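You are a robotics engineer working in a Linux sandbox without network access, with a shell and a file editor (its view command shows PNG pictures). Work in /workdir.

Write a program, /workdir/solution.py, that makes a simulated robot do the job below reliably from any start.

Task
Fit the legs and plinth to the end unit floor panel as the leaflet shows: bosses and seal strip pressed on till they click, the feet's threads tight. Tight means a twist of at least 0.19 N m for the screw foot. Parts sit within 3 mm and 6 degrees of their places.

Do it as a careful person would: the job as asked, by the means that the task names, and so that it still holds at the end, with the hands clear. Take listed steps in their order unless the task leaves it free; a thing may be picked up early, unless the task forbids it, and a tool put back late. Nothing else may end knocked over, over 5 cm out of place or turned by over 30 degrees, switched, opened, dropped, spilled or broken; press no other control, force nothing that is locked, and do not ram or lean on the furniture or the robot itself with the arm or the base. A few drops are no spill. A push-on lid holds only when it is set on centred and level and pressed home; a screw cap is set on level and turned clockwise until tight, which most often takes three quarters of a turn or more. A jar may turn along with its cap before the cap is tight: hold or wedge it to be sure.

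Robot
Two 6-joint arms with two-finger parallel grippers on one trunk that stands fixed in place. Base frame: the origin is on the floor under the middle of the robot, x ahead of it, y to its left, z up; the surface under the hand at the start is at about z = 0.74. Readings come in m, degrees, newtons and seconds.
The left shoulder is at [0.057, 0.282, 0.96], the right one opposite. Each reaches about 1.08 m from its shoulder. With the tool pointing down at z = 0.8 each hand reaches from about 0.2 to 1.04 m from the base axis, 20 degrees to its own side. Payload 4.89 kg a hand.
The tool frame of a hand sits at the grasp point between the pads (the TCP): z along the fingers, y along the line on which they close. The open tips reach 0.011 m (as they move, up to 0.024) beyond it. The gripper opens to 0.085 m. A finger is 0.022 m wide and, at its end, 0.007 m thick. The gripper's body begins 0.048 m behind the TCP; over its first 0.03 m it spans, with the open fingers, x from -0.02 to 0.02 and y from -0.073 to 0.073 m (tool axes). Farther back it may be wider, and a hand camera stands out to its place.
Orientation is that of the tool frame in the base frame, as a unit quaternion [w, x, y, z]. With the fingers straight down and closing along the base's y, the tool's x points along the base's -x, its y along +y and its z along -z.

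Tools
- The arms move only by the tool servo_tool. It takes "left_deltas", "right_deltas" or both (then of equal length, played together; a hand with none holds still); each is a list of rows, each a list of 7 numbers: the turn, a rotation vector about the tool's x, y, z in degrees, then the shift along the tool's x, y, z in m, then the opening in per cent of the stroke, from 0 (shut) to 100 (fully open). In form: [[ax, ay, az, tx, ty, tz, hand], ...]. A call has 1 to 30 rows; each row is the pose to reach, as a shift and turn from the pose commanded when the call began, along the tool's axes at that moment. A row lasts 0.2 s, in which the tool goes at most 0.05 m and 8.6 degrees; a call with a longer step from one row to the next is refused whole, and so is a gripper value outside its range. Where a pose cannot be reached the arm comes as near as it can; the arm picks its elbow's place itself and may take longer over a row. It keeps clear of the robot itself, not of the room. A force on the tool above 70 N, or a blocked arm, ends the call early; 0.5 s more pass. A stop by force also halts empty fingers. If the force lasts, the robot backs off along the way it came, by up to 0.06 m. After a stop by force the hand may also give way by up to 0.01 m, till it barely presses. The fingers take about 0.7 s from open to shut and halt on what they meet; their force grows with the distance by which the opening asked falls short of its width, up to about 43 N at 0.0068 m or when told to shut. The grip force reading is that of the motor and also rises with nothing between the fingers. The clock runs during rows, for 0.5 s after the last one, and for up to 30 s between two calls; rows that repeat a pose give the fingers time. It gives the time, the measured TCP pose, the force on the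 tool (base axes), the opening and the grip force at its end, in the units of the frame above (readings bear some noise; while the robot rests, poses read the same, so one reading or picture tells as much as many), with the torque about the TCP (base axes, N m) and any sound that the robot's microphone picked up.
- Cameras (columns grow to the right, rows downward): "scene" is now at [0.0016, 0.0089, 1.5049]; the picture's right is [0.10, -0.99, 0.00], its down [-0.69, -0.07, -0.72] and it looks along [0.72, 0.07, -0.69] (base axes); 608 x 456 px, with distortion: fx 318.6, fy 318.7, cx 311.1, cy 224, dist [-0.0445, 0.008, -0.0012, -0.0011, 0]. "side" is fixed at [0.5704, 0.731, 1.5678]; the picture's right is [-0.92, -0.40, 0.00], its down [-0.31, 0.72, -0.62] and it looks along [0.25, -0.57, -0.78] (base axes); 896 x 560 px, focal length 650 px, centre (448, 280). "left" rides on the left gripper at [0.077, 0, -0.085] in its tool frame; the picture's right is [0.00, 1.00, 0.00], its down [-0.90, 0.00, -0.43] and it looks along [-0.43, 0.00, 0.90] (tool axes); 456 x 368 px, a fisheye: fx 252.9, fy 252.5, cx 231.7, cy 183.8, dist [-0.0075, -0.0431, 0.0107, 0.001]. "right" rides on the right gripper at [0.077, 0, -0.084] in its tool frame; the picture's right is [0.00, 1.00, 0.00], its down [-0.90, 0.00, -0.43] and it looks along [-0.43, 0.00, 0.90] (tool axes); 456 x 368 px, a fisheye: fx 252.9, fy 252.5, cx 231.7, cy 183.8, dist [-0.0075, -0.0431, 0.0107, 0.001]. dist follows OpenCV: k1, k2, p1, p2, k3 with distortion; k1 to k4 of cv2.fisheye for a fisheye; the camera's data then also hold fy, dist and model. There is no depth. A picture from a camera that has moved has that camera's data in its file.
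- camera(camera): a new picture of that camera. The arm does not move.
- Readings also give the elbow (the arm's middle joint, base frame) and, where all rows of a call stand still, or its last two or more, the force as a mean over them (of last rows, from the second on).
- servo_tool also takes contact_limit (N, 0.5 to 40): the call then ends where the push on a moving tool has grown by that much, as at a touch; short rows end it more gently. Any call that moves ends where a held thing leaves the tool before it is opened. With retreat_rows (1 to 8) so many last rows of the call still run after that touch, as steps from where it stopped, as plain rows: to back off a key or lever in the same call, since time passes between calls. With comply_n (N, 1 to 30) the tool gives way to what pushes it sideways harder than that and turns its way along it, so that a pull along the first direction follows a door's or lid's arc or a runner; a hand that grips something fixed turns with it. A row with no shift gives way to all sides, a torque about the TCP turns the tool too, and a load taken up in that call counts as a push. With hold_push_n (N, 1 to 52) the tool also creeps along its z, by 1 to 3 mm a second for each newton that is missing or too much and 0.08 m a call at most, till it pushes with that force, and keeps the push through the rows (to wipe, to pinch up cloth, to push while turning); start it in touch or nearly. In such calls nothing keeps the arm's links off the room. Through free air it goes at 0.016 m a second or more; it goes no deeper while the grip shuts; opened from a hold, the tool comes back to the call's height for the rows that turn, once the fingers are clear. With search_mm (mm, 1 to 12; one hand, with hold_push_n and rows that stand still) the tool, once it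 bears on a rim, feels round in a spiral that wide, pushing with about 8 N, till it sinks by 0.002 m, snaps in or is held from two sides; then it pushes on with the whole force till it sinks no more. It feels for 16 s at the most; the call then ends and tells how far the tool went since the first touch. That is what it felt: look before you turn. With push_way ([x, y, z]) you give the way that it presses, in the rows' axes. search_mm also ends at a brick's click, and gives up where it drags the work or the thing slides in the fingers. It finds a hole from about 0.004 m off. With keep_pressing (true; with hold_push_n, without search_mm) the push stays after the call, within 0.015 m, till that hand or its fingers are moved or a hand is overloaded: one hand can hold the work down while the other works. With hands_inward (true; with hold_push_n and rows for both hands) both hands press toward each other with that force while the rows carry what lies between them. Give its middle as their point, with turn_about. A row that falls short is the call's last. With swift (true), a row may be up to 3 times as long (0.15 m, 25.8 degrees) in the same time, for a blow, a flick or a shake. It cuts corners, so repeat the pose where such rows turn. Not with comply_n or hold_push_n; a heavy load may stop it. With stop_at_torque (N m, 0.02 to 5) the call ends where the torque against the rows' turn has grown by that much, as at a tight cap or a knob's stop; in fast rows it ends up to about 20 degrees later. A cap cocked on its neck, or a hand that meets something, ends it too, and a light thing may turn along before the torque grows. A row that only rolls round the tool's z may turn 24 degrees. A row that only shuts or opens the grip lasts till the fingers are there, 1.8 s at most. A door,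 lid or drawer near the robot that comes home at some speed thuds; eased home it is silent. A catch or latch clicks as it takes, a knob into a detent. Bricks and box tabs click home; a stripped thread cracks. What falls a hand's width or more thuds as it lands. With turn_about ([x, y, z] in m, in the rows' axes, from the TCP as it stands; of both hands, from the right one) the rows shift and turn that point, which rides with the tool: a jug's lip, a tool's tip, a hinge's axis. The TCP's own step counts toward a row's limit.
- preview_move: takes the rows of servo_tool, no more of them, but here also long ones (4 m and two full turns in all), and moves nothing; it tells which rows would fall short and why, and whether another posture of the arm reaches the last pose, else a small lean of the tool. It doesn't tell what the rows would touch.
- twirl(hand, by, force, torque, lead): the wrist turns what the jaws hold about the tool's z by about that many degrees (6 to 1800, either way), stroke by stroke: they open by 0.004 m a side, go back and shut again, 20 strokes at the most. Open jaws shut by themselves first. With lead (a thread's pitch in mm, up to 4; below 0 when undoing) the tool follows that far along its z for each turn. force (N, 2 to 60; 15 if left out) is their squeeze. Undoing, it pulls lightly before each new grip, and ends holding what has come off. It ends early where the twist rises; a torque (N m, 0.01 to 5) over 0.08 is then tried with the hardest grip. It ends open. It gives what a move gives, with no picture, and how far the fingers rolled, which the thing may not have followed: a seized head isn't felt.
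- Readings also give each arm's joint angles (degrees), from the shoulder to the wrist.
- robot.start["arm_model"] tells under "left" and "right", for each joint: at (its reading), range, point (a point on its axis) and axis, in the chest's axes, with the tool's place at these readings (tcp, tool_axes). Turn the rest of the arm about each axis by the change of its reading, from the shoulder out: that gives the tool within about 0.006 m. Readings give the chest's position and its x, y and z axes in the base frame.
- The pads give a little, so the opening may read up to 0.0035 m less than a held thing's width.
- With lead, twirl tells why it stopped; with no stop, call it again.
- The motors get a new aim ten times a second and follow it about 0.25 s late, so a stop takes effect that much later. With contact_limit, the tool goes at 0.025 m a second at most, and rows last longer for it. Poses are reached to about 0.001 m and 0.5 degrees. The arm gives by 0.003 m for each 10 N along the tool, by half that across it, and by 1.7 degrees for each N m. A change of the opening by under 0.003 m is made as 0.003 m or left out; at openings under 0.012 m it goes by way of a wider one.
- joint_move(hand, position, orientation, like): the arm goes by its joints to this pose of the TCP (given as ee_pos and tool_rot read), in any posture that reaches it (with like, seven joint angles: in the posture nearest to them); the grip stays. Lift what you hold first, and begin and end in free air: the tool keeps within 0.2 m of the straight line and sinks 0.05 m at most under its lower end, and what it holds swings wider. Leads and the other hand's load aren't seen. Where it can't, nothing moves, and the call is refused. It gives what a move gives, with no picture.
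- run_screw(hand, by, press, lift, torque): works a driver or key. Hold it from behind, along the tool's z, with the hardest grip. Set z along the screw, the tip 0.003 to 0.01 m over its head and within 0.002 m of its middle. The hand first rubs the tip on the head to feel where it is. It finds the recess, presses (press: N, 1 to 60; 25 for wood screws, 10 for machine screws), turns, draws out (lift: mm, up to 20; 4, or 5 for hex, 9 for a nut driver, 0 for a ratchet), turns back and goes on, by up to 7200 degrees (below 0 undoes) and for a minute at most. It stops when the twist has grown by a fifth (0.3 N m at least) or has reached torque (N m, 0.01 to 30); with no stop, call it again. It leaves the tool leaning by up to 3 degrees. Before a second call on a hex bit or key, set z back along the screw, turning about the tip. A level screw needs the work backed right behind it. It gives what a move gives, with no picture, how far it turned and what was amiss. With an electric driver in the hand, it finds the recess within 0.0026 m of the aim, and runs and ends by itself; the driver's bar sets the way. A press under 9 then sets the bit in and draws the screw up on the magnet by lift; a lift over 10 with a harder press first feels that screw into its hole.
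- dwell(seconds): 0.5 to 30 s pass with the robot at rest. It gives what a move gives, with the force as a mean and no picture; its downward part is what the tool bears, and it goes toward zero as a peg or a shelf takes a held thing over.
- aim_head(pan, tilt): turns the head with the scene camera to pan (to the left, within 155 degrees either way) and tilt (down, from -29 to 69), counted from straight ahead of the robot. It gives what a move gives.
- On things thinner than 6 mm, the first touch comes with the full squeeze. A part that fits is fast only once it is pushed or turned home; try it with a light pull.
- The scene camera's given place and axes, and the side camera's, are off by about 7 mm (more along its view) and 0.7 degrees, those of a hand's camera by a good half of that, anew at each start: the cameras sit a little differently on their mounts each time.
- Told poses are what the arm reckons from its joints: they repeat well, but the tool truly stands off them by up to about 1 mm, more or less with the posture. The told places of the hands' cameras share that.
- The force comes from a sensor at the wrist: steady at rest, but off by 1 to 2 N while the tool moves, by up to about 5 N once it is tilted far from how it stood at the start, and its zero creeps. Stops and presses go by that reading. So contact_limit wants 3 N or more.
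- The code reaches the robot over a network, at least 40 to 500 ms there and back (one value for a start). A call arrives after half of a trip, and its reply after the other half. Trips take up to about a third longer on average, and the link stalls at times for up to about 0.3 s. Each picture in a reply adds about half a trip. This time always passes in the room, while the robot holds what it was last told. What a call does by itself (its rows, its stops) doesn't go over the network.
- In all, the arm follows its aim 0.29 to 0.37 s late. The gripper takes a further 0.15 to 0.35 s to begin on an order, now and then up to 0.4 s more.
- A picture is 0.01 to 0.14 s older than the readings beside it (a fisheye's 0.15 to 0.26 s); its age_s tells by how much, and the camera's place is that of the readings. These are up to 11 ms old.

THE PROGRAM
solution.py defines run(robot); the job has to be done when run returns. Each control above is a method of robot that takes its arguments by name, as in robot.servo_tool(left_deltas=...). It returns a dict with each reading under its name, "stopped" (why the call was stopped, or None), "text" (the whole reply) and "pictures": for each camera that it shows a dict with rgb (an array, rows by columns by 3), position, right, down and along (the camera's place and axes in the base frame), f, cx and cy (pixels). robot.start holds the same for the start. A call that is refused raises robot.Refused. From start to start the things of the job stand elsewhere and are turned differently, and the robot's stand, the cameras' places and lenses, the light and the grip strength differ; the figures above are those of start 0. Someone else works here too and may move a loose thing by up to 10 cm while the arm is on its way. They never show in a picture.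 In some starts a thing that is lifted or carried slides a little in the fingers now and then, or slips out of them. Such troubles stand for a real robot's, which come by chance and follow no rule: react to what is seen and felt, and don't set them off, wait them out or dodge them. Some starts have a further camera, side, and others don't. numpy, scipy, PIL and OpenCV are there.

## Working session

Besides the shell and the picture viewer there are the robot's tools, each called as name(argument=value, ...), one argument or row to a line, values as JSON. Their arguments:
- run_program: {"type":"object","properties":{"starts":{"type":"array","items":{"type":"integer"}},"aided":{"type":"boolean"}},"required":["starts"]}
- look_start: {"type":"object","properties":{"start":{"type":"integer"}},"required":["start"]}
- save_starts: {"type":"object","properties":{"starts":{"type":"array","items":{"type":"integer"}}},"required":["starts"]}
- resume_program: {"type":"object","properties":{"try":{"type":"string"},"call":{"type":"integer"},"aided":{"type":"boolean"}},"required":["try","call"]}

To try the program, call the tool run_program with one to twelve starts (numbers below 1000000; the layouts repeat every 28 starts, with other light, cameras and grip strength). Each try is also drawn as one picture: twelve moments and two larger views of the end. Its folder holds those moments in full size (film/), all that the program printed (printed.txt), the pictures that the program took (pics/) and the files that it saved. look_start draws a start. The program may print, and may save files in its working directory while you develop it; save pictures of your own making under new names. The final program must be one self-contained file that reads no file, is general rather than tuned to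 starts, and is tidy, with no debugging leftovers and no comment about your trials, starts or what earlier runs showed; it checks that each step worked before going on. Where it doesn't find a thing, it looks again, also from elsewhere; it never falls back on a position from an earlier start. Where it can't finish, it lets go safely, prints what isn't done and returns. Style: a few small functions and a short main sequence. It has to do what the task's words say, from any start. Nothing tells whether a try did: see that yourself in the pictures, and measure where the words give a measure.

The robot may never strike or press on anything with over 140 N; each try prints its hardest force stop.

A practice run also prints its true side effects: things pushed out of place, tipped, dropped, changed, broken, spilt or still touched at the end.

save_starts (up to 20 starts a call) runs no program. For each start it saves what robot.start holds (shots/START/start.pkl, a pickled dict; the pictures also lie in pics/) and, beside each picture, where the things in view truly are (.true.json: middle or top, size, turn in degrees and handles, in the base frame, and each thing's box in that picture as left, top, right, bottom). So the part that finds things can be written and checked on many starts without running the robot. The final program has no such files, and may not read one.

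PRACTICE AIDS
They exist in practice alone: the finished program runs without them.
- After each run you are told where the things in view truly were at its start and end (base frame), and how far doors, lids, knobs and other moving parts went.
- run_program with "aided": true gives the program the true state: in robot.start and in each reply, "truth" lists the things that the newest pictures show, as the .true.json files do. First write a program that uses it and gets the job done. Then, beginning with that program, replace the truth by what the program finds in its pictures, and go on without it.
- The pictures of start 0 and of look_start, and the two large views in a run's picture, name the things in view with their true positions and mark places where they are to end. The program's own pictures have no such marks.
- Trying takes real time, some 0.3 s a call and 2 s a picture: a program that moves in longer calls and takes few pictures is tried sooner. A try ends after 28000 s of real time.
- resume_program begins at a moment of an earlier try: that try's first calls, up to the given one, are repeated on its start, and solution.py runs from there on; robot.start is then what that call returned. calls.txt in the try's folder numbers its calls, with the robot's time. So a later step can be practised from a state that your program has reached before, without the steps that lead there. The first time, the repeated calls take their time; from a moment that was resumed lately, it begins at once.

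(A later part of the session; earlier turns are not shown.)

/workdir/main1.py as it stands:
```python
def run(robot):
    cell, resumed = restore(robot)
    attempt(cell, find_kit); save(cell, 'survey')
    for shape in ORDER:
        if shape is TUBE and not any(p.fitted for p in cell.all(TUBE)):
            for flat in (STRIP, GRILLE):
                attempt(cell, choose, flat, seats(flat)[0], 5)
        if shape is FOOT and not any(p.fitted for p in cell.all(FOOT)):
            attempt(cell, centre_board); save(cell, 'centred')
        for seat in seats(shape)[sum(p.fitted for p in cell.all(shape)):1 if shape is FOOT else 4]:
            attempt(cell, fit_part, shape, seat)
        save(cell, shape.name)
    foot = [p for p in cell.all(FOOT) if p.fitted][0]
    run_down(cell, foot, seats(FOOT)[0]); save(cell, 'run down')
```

View /workdir/v/a.png

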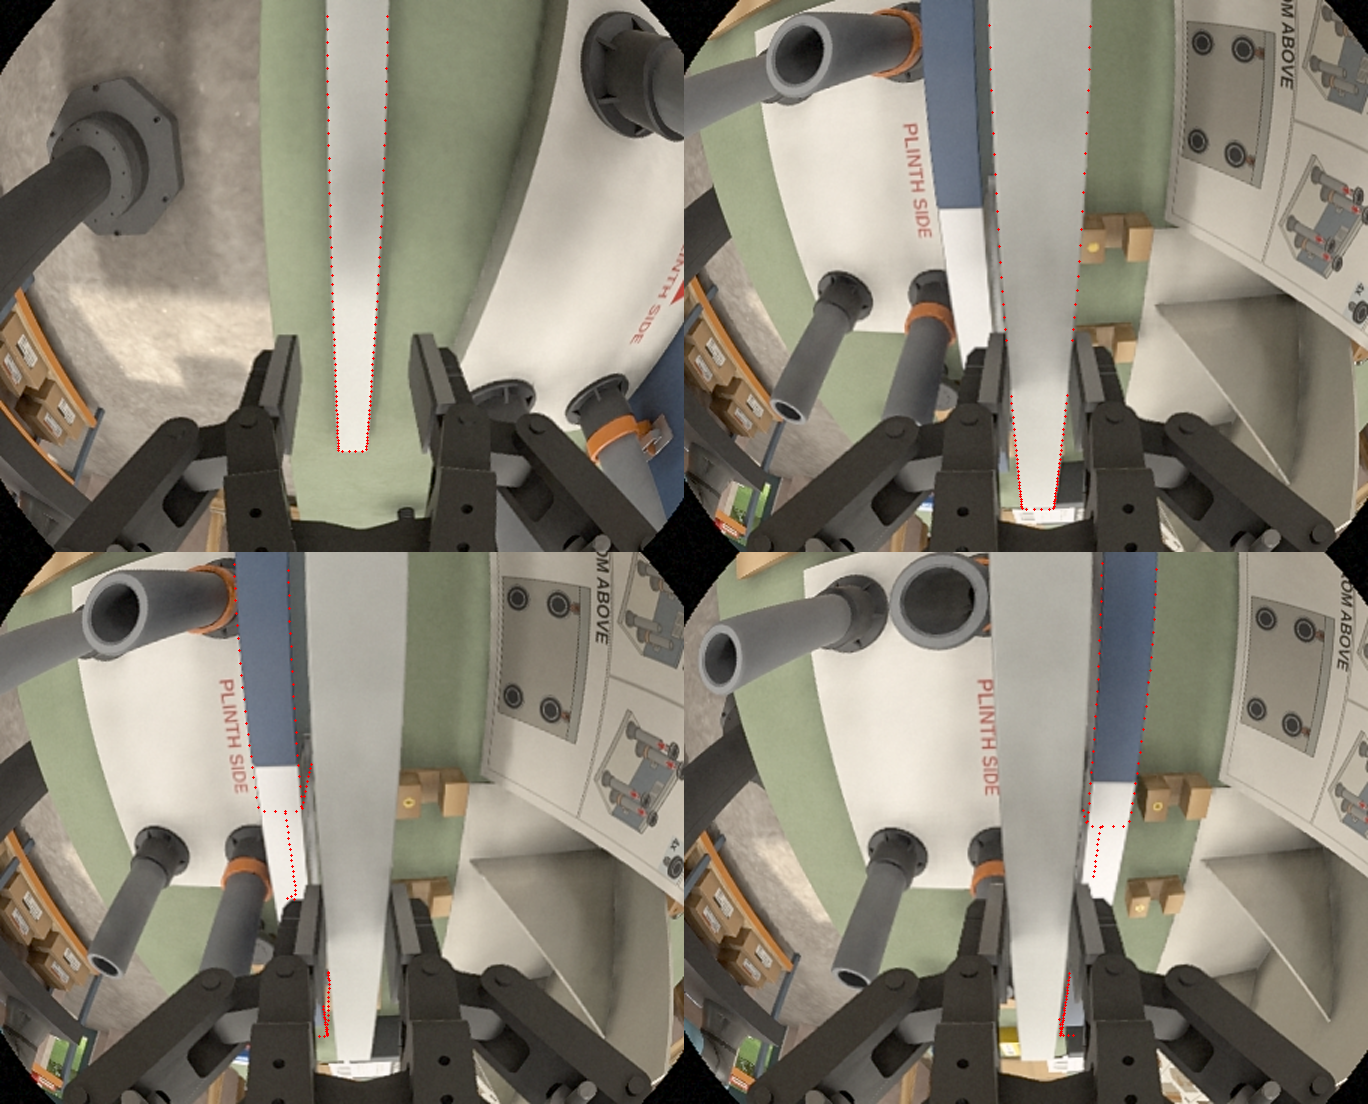

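```bash
cd /workdir && wc -l src/*.py main1.py dev_head.py && cat src/a_geometry.py src/b_hand.py src/c_parts.py
```

```text
  146 src/a_geometry.py
   30 src/b_hand.py
   74 src/c_parts.py
  144 src/d_view.py
  186 src/d_w_search.py
   22 src/e_room.py
  213 src/f_arm.py
  136 src/g_cell.py
  142 src/h_plan.py
   97 src/i_skills.py
  157 src/j_steps.py
  100 src/k_feet.py
   39 src/l_main.py
   14 main1.py
   59 dev_head.py
 1559 total
import itertools
from collections import namedtuple

import cv2
import numpy as np
from scipy import ndimage
from scipy.spatial import cKDTree
from scipy.spatial.transform import Rotation

# ---------------------------------------------------------------- poses (4 x 4 matrices, m and degrees)

X, Y, Z = np.eye(3)
inv = np.linalg.inv


def unit(v):
    return v / (np.linalg.norm(v, axis=-1, keepdims=True) + 1e-12)


def shift(x=0.0, y=0.0, z=0.0):
    T = np.eye(4)
    T[:3, 3] = x, y, z
    return T


def turn(axis, degrees):
    T = np.eye(4)
    T[:3, :3] = Rotation.from_rotvec(unit(np.asarray(axis, float)) * np.radians(degrees)).as_matrix()
    return T


def nudge(v):
    """The pose of a shift v[:3] and a rotation vector v[3:] in degrees."""
    T = shift(*v[:3])
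    T[:3, :3] = Rotation.from_rotvec(np.radians(v[3:6])).as_matrix()
    return T


def as_vector(T):
    return np.r_[T[:3, 3], np.degrees(Rotation.from_matrix(T[:3, :3]).as_rotvec())]


def apply(T, points):
    return np.asarray(points, float) @ T[:3, :3].T + T[:3, 3]


def heading(v):
    return np.degrees(np.arctan2(v[1], v[0]))


def tilt(T):
    return np.degrees(np.arccos(np.clip(T[2, 2], -1, 1)))


def wrap(degrees):
    return (degrees + 180) % 360 - 180


# ---------------------------------------------------------------- solids: boxes and upright cylinders

Solid = namedtuple("Solid", "pose half round")


def box(x0, x1, y0, y1, z0, z1):
    lo, hi = np.array([x0, y0, z0]), np.array([x1, y1, z1])
    return Solid(shift(*(lo + hi) / 2), np.abs(hi - lo) / 2, False)


def rod(radius, z0, z1, x=0.0, y=0.0):
    return Solid(shift(x, y, (z0 + z1) / 2), np.array([radius, radius, abs(z1 - z0) / 2]), True)


def placed(T, solids):
    return [s._replace(pose=T @ s.pose) for s in solids]


def distance(solids, points):
    """Signed distance from each point to the nearest solid."""
    best = np.full(len(points), 1.0)
    for s in solids:
        p = (points - s.pose[:3, 3]) @ s.pose[:3, :3]
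        if s.round:
            d = np.c_[np.hypot(p[:, 0], p[:, 1]) - s.half[0], np.abs(p[:, 2]) - s.half[2]]
        else:
            d = np.abs(p) - s.half
        best = np.minimum(best, np.linalg.norm(np.maximum(d, 0), axis=1) + np.minimum(d.max(1), 0))
    return best


def hidden(solids, eye, points, grow=0.0):
    """Whether a solid stands between the eye and each point."""
    out = np.zeros(len(points), bool)
    for s in solids:
        o = (eye - s.pose[:3, 3]) @ s.pose[:3, :3]
        d = (points - eye) @ s.pose[:3, :3] + 1e-12
        half = s.half + grow
        a, b = (-half - o) / d, (half - o) / d
        near, far = np.minimum(a, b).max(1), np.maximum(a, b).min(1)
        if s.round:
            dd, od = (d[:, :2] ** 2).sum(1), d[:, :2] @ o[:2]
            root = np.sqrt(np.maximum(od ** 2 - dd * (o[:2] @ o[:2] - half[0] ** 2), 0))
            near, far = np.maximum(near, (-od - root) / dd), np.minimum(far, (-od + root) / dd)
        out |= np.maximum(near, 0) < np.minimum(far, 1)
    return out


def lattice(solids, step):
    """Points that fill the solids, their surfaces included."""
    points = []
    for s in solids:
        axes = [np.linspace(-h, h, int(2 * h / step) + 2) for h in s.half]
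        p = np.stack(np.meshgrid(*axes), -1).reshape(-1, 3)
        if s.round:
            p[:, :2] *= (np.abs(p[:, :2]).max(1) / (np.hypot(p[:, 0], p[:, 1]) + 1e-12))[:, None]
        points.append(apply(s.pose, p))
    return np.vstack(points)


def outline(solids, eye, step):
    """Points on the edges, rims and silhouettes of the solids, and the direction of the edge at each."""
    points, along = [], []

    def line(s, a, b):
        n = max(2, int(np.linalg.norm(b - a) / step))
        points.append(apply(s.pose, a + np.outer((np.arange(n) + 0.5) / n, b - a)))
        along.append(np.tile(s.pose[:3, :3] @ unit(b - a), (n, 1)))

    for s in solids:
        if s.round:
            a = np.linspace(0, 2 * np.pi, max(12, int(2 * np.pi * s.half[0] / step)), endpoint=False)
            for z in {-s.half[2], s.half[2]}:
                points.append(apply(s.pose, np.c_[s.half[0] * np.cos(a), s.half[0] * np.sin(a), z + 0 * a]))
                along.append(np.c_[-np.sin(a), np.cos(a), 0 * a] @ s.pose[:3, :3].T)
            o = (eye - s.pose[:3, 3]) @ s.pose[:3, :3]
            if s.half[2] > 0.002 and np.hypot(o[0], o[1]) > 1.05 * s.half[0]:
                for sign in (-1, 1):
                    a = np.arctan2(o[1], o[0]) + sign * np.arccos(s.half[0] / np.hypot(o[0], o[1]))
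                    p = s.half[0] * np.array([np.cos(a), np.sin(a), 0])
                    line(s, p - s.half[2] * Z, p + s.half[2] * Z)
        else:
            for i, u, v in itertools.product(range(3), (-1, 1), (-1, 1)):
                if s.half[i] > 0.002:
                    line(s, np.roll([-1, u, v], i) * s.half, np.roll([1, u, v], i) * s.half)
    return np.vstack(points), np.vstack(along)


# ---------------------------------------------------------------- the hand's shape

STROKE = 0.085
DOWN = turn(Y, 180)
CAMERA = shift(0.077, 0, -0.085) @ turn(Y, -25.5) @ turn(Z, 90)


def tip_reach(opening):
    """How far the fingertips reach beyond the TCP."""
    return np.sqrt(0.0575 ** 2 - (opening / 2 - 0.0057) ** 2) - 0.033


def hand_solids(opening):
    w, tip = opening / 2, tip_reach(opening)
    spread = np.degrees(np.arcsin((w - 0.0057) / 0.0575))
    solids = [box(-0.031, 0.031, -0.04, 0.04, -0.09, -0.065), rod(0.039, -0.2, -0.09),
              box(-0.06, -0.03, -0.02, 0.02, -0.12, -0.08)]
    for s in (-1, 1):
        solids += [box(-0.011, 0.011, s * w, s * (w + 0.0075), tip - 0.038, tip),
                   box(-0.008, 0.008, s * w, s * (w + 0.014), tip - 0.038, tip - 0.012),
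                   box(-0.0175, 0.0175, s * (w + 0.002), s * (w + 0.032), -0.06, tip - 0.037),
                   box(-0.0175, 0.0175, s * 0.02, s * (0.06 + w / 3), -0.09, -0.055)]
        solids += placed(shift(0, s * 0.013, -0.083) @ turn(X, -s * spread), [box(-0.0195, 0.0195, -0.006, 0.006, 0, 0.062)])
    return solids


CAMERA_SOLIDS = placed(CAMERA, [box(-0.014, 0.014, -0.014, 0.014, -0.028, 0.001)]) + [
    box(0.035, 0.075, -0.005, 0.005, -0.125, -0.1)]


# ---------------------------------------------------------------- the parts

TABLE = 0.74
THICKNESS = 0.018
LEGS = [(x, y) for x in (0.0335, -0.0615) for y in (0.105, -0.105)]

# Colours as (log red/green, log blue/green, darkest, brightest), relative to the table's green.
GREEN, WOOD = (0, 0, -1.6, 0.8), (0.27, -0.12, -1.6, 0.8)
ORANGE, BLUE = (0.62, -0.55, -1.6, 0.8), (-0.3, 0.7, -2.6, 0.3)


def grey(darkest, brightest):
    return 0.085, 0.2, darkest, brightest


class Shape:
    """A kind of part. marks are further edges on it; rests are the tilts (axis, degrees) at which it can lie,
    the usual ones first; period is the turn about its z after which it looks the same (0: any turn);
    bore is the radius of a hole right through it."""

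    def __init__(self, name, solids, colour, marks=(), rests=((Y, 0),), usual=1, period=360, step=0.003, bore=-1):
        self.name, self.solids, self.colour, self.marks = name, solids, colour, list(marks)
        self.drawn = solids + self.marks
        self.rests, self.usual, self.period, self.step = rests, usual, period, step
        self.points = lattice(solids, 0.008)
        self.middle = self.points.mean(0)
        cloud = np.random.default_rng(0).uniform(self.points.min(0) - 0.016, self.points.max(0) + 0.016, (20000, 3))
        depth = np.maximum(distance(solids, cloud), bore - np.hypot(cloud[:, 0], cloud[:, 1]))
        self.inside, self.around = cloud[depth < -0.001][:90], cloud[(depth > 0.007) & (depth < 0.016)][:110]


def both(make):
    return [solid for s in (1, -1) for solid in make(s)]


PANEL = Shape("floor panel", [box(-0.0995, 0.0995, -0.15, 0.15, -THICKNESS, 0)], grey(0.1, 1.2),
              [rod(0.007, 0, 0, x, y) for x, y in LEGS], step=0.004)
BOSS = Shape("leg boss", [rod(0.029, 0, 0.003), rod(0.0207, 0.003, 0.0315), rod(0.0065, -0.011, 0)], grey(-3.5, -0.4),
             [rod(0.0147, 0.0315, 0.0315)], [(Y, 0), (Y, 26), (Y, 106), (Y, 180)], usual=2, period=0)
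TUBE = Shape("leg tube", [rod(0.0163, 0.026, 0.13), rod(0.0142, 0, 0.026)], grey(-3.5, 0.35),
             [rod(0.011, 0.13, 0.13)], [(Y, 0), (Y, 90)], period=0)
FOOT = Shape("screw foot", [rod(0.0277, 0.0325, 0.0415), rod(0.01, 0, 0.0325)], grey(-3.5, 0.1),
             rests=[(Y, 0), (Y, 61.5), (Y, 180)], period=0)
RING = Shape("peg ring", [rod(0.0207, 0, 0.0125), box(0.02, 0.0448, -0.006, 0.006, 0, 0.011),
                          rod(0.0032, 0.011, 0.027, 0.0401)], ORANGE,
             [rod(0.017, 0.0125, 0.0125)], [(Y, 0), (Y, 164), (X, 90), (X, -90)], step=0.002, bore=0.017)
BOARD = Shape("plinth board", [box(-0.008, 0.008, -0.15, 0.15, 0, 0.09)] + both(lambda s: [
    box(-0.008, 0.008, s * 0.0452, s * 0.15, 0.09, 0.14), box(-0.0237, -0.008, s * 0.094, s * 0.116, 0.046, 0.054)]), BLUE,
    both(lambda s: [box(-0.009, -0.008, s * 0.085, s * 0.125, 0.0375, 0.0625)]), step=0.004)
GRILLE = Shape("vent grille", [box(-0.0076, 0.0076, -0.0442, 0.0442, 0, 0.05)] + both(lambda s: [
    box(s * 0.0085, s * 0.0111, -0.0507, 0.0507, 0, 0.039)]), grey(-1.6, 0.7), rests=[(Y, 0), (Y, 90)], period=180)
STRIP = Shape("seal strip", [box(-0.0105, 0.0105, -0.15, 0.15, 0, 0.012)], grey(-0.7, 1.2), period=180, step=0.005)
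KIT = {PANEL: 1, BOARD: 1, STRIP: 1, GRILLE: 1, RING: 2, TUBE: 4, BOSS: 4, FOOT: 4}


class Part:
    """One of the kit's parts and where it is."""

    def __init__(self, shape, pose):
        self.shape, self.pose, self.fitted = shape, pose, False

    @property
    def solids(self):
        return placed(self.pose, self.shape.solids)

    @property
    def middle(self):
        return apply(self.pose, self.shape.middle)


def solids_of(parts):
    return [solid for part in parts for solid in part.solids]
```

```bash
cd /workdir && cat src/d_view.py src/d_w_search.py
```

```text
# ---------------------------------------------------------------- pictures and fitting shapes to them

class View:
    """A picture, where it was taken, and what stood in its way."""

    def __init__(self, picture, mount, blockers=()):
        self.lens, self.mount, self.blockers = picture, mount, list(blockers)
        self.told = shift(*picture["position"])
        axes = np.column_stack([picture["right"], picture["down"], picture["along"]])
        self.told[:3, :3] = Rotation.from_matrix(axes).as_matrix()
        self.rgb = cv2.GaussianBlur(np.asarray(picture["rgb"], np.float32), (0, 0), 0.7)
        log = np.log(self.rgb + 4)
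        tone = np.dstack([log[..., 0] - log[..., 1], log[..., 2] - log[..., 1], log[..., 1]])
        green = np.array([-0.06, -0.24, 4.95])
        for width in (0.12, 0.06, 0.04):
            table = (np.hypot(tone[..., 0] - green[0], (tone[..., 1] - green[1]) / 1.5) < width) & (tone[..., 2] > 3.8)
            if table.sum() > 1500:
                green = np.median(tone[table], axis=0)
        self.tone = tone - green
        self.open_pixels = None

    @property
    def pose(self):
        return self.told @ self.mount

    def pixels(self, local):
        """Columns and rows of points given in the camera's own frame."""
        lens, k = self.lens, self.lens.get("dist", np.zeros(5))
        x, y, z = local.T
        if lens.get("model") == "fisheye":
            r = np.hypot(x, y) + 1e-12
            t = np.minimum(np.arctan2(r, z), 1.3)
            scale = t * (1 + t * t * (k[0] + t * t * (k[1] + t * t * (k[2] + t * t * k[3])))) / r
            u, v = x * scale, y * scale
        else:
            x, y = np.clip([x, y] / np.maximum(z, 1e-3), -1.6, 1.6)
            r2 = x * x + y * y
            scale = 1 + r2 * (k[0] + r2 * (k[1] + r2 * k[4]))
            u = x * scale + 2 * k[2] * x * y + k[3] * (r2 + 2 * x * x)
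            v = y * scale + 2 * k[3] * x * y + k[2] * (r2 + 2 * y * y)
        return np.c_[lens["f"] * u + lens["cx"], lens.get("fy", lens["f"]) * v + lens["cy"]]

    def project(self, points):
        return self.pixels(apply(inv(self.pose), points))

    def inside(self, uv, border=4):
        rows, columns = self.rgb.shape[:2]
        ok = ((uv > border) & (uv < np.array([columns, rows]) - 1 - border)).all(1)
        if self.lens.get("model") == "fisheye":
            ok &= np.hypot(uv[:, 0] - self.lens["cx"], uv[:, 1] - self.lens["cy"]) < 0.95 * self.lens["f"]
        return ok

    def pixel_index(self, points):
        """Each point's index in the flattened picture; -1 if it is outside or behind the hand."""
        rows, columns = self.rgb.shape[:2]
        if self.open_pixels is None:
            blocked = np.zeros((rows, columns), np.uint8)
            for solid in self.blockers:
                corners = apply(inv(self.pose), lattice([solid], 0.01))
                cv2.fillConvexPoly(blocked, cv2.convexHull(self.pixels(corners).round().astype(np.int32)), 1)
            self.open_pixels = cv2.dilate(blocked, np.ones((7, 7), np.uint8)).ravel() == 0
        uv = self.project(points)
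        index = np.where(self.inside(uv), uv[:, 1].round() * columns + uv[:, 0].round(), -1).astype(np.int32)
        return np.where(self.open_pixels[index], index, -1)

    def sample(self, image, uv):
        uv = uv.astype(np.float32)
        return cv2.remap(image, uv[..., 0], uv[..., 1], cv2.INTER_CUBIC, borderMode=cv2.BORDER_REPLICATE)

    def contour(self, shape, pose, others=()):
        """The visible edge points of a shape (in its own frame), their pixels and their normals in the picture."""
        eye = self.pose[:3, 3]
        local_eye = apply(inv(pose), eye)
        points, along = outline(shape.drawn, local_eye, shape.step)
        keep = ~hidden(shape.solids, local_eye, points, -0.0002)
        world = apply(pose, points[keep])
        uv = self.project(world)
        tangent = unit(self.project(world + 1e-4 * along[keep] @ pose[:3, :3].T) - uv)
        ok = self.inside(uv) & ~hidden(self.blockers + list(others), eye, world, 0.0005)
        return points[keep][ok], uv[ok], tangent[ok] @ np.array([[0, 1], [-1, 0]])

    def edges(self, uv, normals, reach):
        """How far along each normal the best edge lies (pixels), and how clear it is (0 to 1)."""
        s = np.arange(-reach - 1, reach + 1.01, 0.5)
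        across = uv[:, None] + s[None, :, None] * normals[:, None]
        side = normals[:, None, ::-1] * np.array([1, -1])
        line = sum(self.sample(self.rgb, across + k * side) for k in (-1, 0, 1)) / 3
        slope = np.linalg.norm(line[:, 2:] - line[:, :-2], axis=2)
        left, mid, right = slope[:, :-2], slope[:, 1:-1], slope[:, 2:]
        s, rows = s[2:-2], np.arange(len(uv))
        clear = mid / (mid + 2 + 0.06 * line[:, 2:-2].mean(2)) * ((mid >= left) & (mid > right))
        best = np.argmax(clear * np.exp(-0.5 * (s / reach) ** 2), axis=1)
        a, b, c = left[rows, best], mid[rows, best], right[rows, best]
        return s[best] + np.clip(0.25 * (a - c) / (a - 2 * b + c - 1e-6), -0.25, 0.25), clear[rows, best]


def adjust(shape, views, model, spread, reaches, others=()):
    """Least squares on edges. model(x, view) gives the shape's pose as that view's camera would have to be shown it;
    spread is how far each x may be from zero. Returns x and the share of the outline that lies on clear edges."""
    spread = np.asarray(spread, float)
    x, support = np.zeros(len(spread)), 0.0
    for reach in reaches:
        rows, errors, weights = [], [], []
        for view in views:
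            points, uv, normals = view.contour(shape, model(x, view), others)
            if len(points) < 6:
                continue
            error, clear = view.edges(uv, normals, reach)
            moved = [view.project(apply(model(x + d, view), points)) - uv for d in np.diag(spread * 1e-3)]
            rows.append(np.column_stack([(m * normals).sum(1) * 1e3 for m in moved]))
            errors.append(error)
            weights.append(clear)
        if not rows:
            return x, 0.0
        J, error, clear = np.vstack(rows), np.concatenate(errors), np.concatenate(weights)
        step = np.zeros(len(x))
        for width in (reach, 0.5 * reach, 0.3 * reach, 0.3 * reach):
            w = clear ** 2 / (1 + ((error - J @ step) / width) ** 2) ** 2
            step = np.linalg.solve(J.T @ (w[:, None] * J) + np.eye(len(x)), J.T @ (w * error) - x / spread)
        x = x + step * spread
        support = np.mean(np.minimum(clear / 0.5, 1) * np.exp(-0.5 * ((error - J @ step) / 0.8) ** 2))
    return x, support


def fit(shape, pose, views, spread, frame=None, reaches=(6, 4, 3, 2, 2), others=()):
    """Refines a pose; spread bounds its shifts and turns along the axes of frame (the base's, at the pose's origin)."""
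    frame = shift(*pose[:3, 3]) if frame is None else frame
    rest = inv(frame) @ pose
    x, support = adjust(shape, views, lambda x, view: frame @ nudge(x) @ rest, spread, reaches, others)
    return frame @ nudge(x) @ rest, support


def calibrate(views, panel):
    """Finds how one hand's camera really sits on its mount, from its views of the panel."""
    mount = views[0].mount

    def model(x, view):
        return view.pose @ inv(view.told @ mount @ nudge(x[:6])) @ panel @ nudge(x[6:])

    spread = [0.003] * 3 + [0.4] * 3 + [0.005, 0.005, 0.0003, 0.02, 0.02, 2]
    x, support = adjust(PANEL, views, model, spread, (10, 8, 6, 4, 3, 2, 2))
    return mount @ nudge(x[:6]), panel @ nudge(x[6:]), support


# ---------------------------------------------------------------- finding parts

VOXEL = 0.005


def likeness(tone, colour):
    """How well colours (from View.tone) match a colour, 0 to 1."""
    red, blue, darkest, brightest = colour
    width = {ORANGE: 0.17, BLUE: 0.2}.get(colour, 0.055) + 0.03 * np.clip(-tone[..., 2], 0, 3)
    off = np.hypot(tone[..., 0] - red, tone[..., 1] - blue) / width
    beyond = np.maximum(np.maximum(darkest - tone[..., 2], tone[..., 2] - brightest), 0) / 0.15
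    return np.exp(-0.5 * (np.maximum(off - 1, 0) ** 2 + beyond ** 2))


class Volume:
    """The space over a patch of the table, with the colour that each view sees through each voxel."""

    def __init__(self, views, low, high):
        self.origin = np.array([*low, TABLE + VOXEL / 2])
        axes = [np.arange(a, b, VOXEL) for a, b in zip(self.origin, [*high, TABLE + 0.155])]
        grid = np.stack(np.meshgrid(*axes, indexing="ij"), -1)
        self.size, self.points, self.views = grid.shape[:3], grid.reshape(-1, 3), views
        self.index = [view.pixel_index(self.points) for view in views]
        self.seen = sum((i >= 0).astype(np.float32) for i in self.index)
        self.vacant = np.ones(len(self.points), bool)

    def remove(self, part, margin=0.004):
        corners = apply(part.pose, part.shape.points)
        near = ((self.points > corners.min(0) - margin) & (self.points < corners.max(0) + margin)).all(1)
        self.vacant[near] &= distance(part.solids, self.points[near]) > margin

    def filled(self, colour):
        """For each voxel, how well the views agree that it has the colour."""
        total = sum(np.append(likeness(view.tone, colour).ravel(), 0)[i] for view, i in zip(self.views, self.index))
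        return (self.vacant * (total / np.maximum(self.seen, 1.5)) ** 3).reshape(self.size).astype(np.float32)

    def clutter(self):
        """The points, outside the known parts, through which no view sees the table or a low rack."""
        taken, high = self.vacant & (self.seen >= 3), self.points[:, 2] > TABLE + THICKNESS + VOXEL
        for view, index in zip(self.views, self.index):
            table, rack, white = (np.append(likeness(view.tone, c).ravel() > 0.7, False)[index] for c in (GREEN, WOOD, PANEL.colour))
            taken &= ~table & ~(high & (rack | white))
        return cKDTree(self.points[taken & (self.points[:, 2] < TABLE + 0.08)])


def resting_poses(shape, usual):
    """The poses in which a part can lie over the origin, on the table or on something as thick as the panel."""
    poses = []
    for axis, angle in shape.rests[:shape.usual if usual else None]:
        lying = turn(axis, angle) @ shift(*-shape.middle)
        lying = shift(z=TABLE - apply(lying, shape.points)[:, 2].min()) @ lying
        period = shape.period if angle % 180 == 0 else 360
        floors = [0] if usual or shape in (PANEL, BOARD) else [0, THICKNESS]
        if shape is BOSS and angle == 0:
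            floors = [THICKNESS - 0.011]
        if shape is BOARD:
            floors = [0.006]
        turns = np.arange(0, period or 1, 5 if np.ptp(shape.points) > 0.2 else 15)
        poses += [shift(z=floor) @ turn(Z, way) @ lying for floor in floors for way in turns]
    return poses


def guesses(shape, volume, usual, count):
    """The likeliest poses by colour alone: the part's inside has its colour, and the space around it has not."""
    filled = volume.filled(shape.colour)
    pad = int(np.ptp(shape.points, axis=0).max() / VOXEL) + 4
    padded = np.pad(filled, ((pad, pad), (pad, pad), (0, 0)))
    poses, scores = resting_poses(shape, usual), []
    for pose in poses:
        means = []
        for points in (shape.inside, shape.around):
            cells = np.round((apply(pose, points) - volume.origin[2] * Z) / VOXEL).astype(int)
            cells = cells[(cells[:, 2] >= 0) & (cells[:, 2] < filled.shape[2])] + [pad, pad, 0]
            means.append(sum(padded[i:i + filled.shape[0], j:j + filled.shape[1], k] for i, j, k in cells) / len(cells))
        scores.append(means[0] - 0.8 * means[1])
    scores = np.array(scores)
    best = scores.max(0)
    peaks = np.argwhere((best == ndimage.maximum_filter(best, 5)) & (best > 0.08))
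    found = []
    for i, j in sorted(peaks, key=lambda p: -best[tuple(p)])[:count]:
        nearby = scores[:, max(i - 2, 0):i + 3, max(j - 2, 0):j + 3]
        chosen = []
        for k in np.argsort(-nearby.max((1, 2))):
            alike = [c for c in chosen if abs(tilt(poses[c]) - tilt(poses[k])) < 1]
            if len(alike) < 2 and all(differ(shape, poses[k], poses[c]) for c in alike):
                chosen.append(k)
                offset = np.add(np.unravel_index(nearby[k].argmax(), nearby[k].shape), [max(i - 2, 0), max(j - 2, 0)])
                found.append(shift(*(volume.origin[:2] + VOXEL * offset)) @ poses[k])
    return found


def differ(shape, a, b):
    axes = [2] if shape.period == 0 else [0, 2]
    return abs(a[2, 3] - b[2, 3]) > 0.01 or min(a[:3, i] @ b[:3, i] for i in axes) < 0.93


def colour_support(shape, pose, views, others=()):
    """The share of the part's picture that has the part's colour."""
    points, shares = apply(pose, shape.inside), []
    for view in views:
        index = view.pixel_index(points[~hidden(others, view.pose[:3, 3], points)])
        shares.append(likeness(view.tone.reshape(-1, 3)[index[index >= 0]], shape.colour))
    shares = np.concatenate(shares)
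    return shares.mean() if len(shares) > 5 else 0.0


def silhouette(shape, pose, eye, others):
    """Points on a part's silhouette as seen from the eye, and the way out of it at each."""
    solids = placed(pose, shape.solids)
    points, along = outline(solids, eye, 2 * shape.step)
    out = unit(np.cross(points - eye, along))
    a, b = (hidden(solids, eye, 2 * (points + side * out) - eye) for side in (0.0005, -0.0005))
    keep = (a != b) & ~hidden(others, eye, points)
    return points[keep], out[keep] * np.where(a[keep], -1, 1)[:, None]


def align(shape, pose, views, others=()):
    """Slides and turns a resting part till its silhouette bounds its colour best."""
    maps = [np.append(cv2.blur(likeness(view.tone, shape.colour), (3, 3)).ravel(), np.nan) for view in views]
    size = np.ptp(shape.points)
    for step in (0.01, 0.006, 0.003, 0.0015)[0 if size > 0.2 else 2:]:
        middle = shift(*apply(pose, shape.middle))
        tries = np.array([middle @ shift(x * step, y * step) @ turn(Z, np.degrees(2 * a * step / size)) @ inv(middle)
                          for x, y, a in itertools.product((0, -2, -1, 1, 2), repeat=3)])
        score = np.zeros(len(tries))
        for view, image in zip(views, maps):
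            points, out = silhouette(shape, pose, view.pose[:3, 3], others)
            pairs = np.vstack([points - 0.7 * step * out, points + 0.7 * step * out])
            moved = pairs @ tries[:, :3, :3].transpose(0, 2, 1) + tries[:, None, :3, 3]
            seen = image[view.pixel_index(moved.reshape(-1, 3))].reshape(len(tries), 2, len(points))
            score += np.nansum(seen[:, 0] - seen[:, 1], axis=1)
        pose = tries[score.argmax()] @ pose
    return pose


def settle(shape, pose, views, others=(), reaches=(6, 4, 3, 2, 2)):
    """Fits a resting part to the views; returns its pose and a score from 0 to 1."""
    spread = [0.004, 0.004, 0.0003, 0.05, 0.05, 8]
    pose, support = fit(shape, pose, views, spread, shift(*apply(pose, shape.middle)), reaches, others)
    return pose, support * colour_support(shape, pose, views, others)


def best_views(views, pose, shape, count):
    points = apply(pose, shape.points[::5])
    worth = [np.mean(v.pixel_index(points) >= 0) / np.linalg.norm(v.pose[:3, 3] - points.mean(0)) for v in views]
    return [views[i] for i in np.argsort(worth)[::-1][:count] if worth[i] > 0]


def overlap(a, b):
    return any(distance(p.solids, apply(q.pose, q.shape.points)).min() < -0.004 for p, q in ((a, b), (b, a)))


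def facing(shape, pose, views):
    """Of a pose and its half turn, the one whose marks are where the pictures show edges."""
    marks = Shape(shape.name, shape.solids, shape.colour, step=0.002)
    marks.drawn = shape.marks

    def evidence(T):
        contours = [(view, *view.contour(marks, T)[1:]) for view in views]
        return sum((view.edges(uv, normals, 2)[1] - 0.25).sum() for view, uv, normals in contours if len(uv))

    return max((pose, pose @ turn(Z, 180)), key=evidence)


def discover(volume, wanted, known, usual, least):
    """The wanted parts ({shape: count}) that the volume's views show, besides the known ones."""
    pool, found, others = [], [], solids_of(known)
    for part in known:
        volume.remove(part)
    for shape, count in wanted.items():
        for guess in guesses(shape, volume, usual, count + 4) if count else ():
            views = best_views(volume.views, guess, shape, 4)
            if views and colour_support(shape, guess, views, others) > 0.3:
                pose, score = settle(shape, align(shape, guess, views, others) if shape.period else guess, views, others)
                pool.append((score, Part(shape, pose), views))
    for score, part, views in sorted(pool, key=lambda entry: -entry[0]):
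        lacking = wanted[part.shape] > sum(p.shape is part.shape for p in found)
        if score > least and lacking and not any(overlap(part, p) for p in known + found):
            if part.shape in (PANEL, BOARD):
                pose = align(part.shape, facing(part.shape, part.pose, views), views, others)
                part.pose, score = settle(part.shape, pose, views, others)
            part.score = score
            found.append(part)
    return found
```

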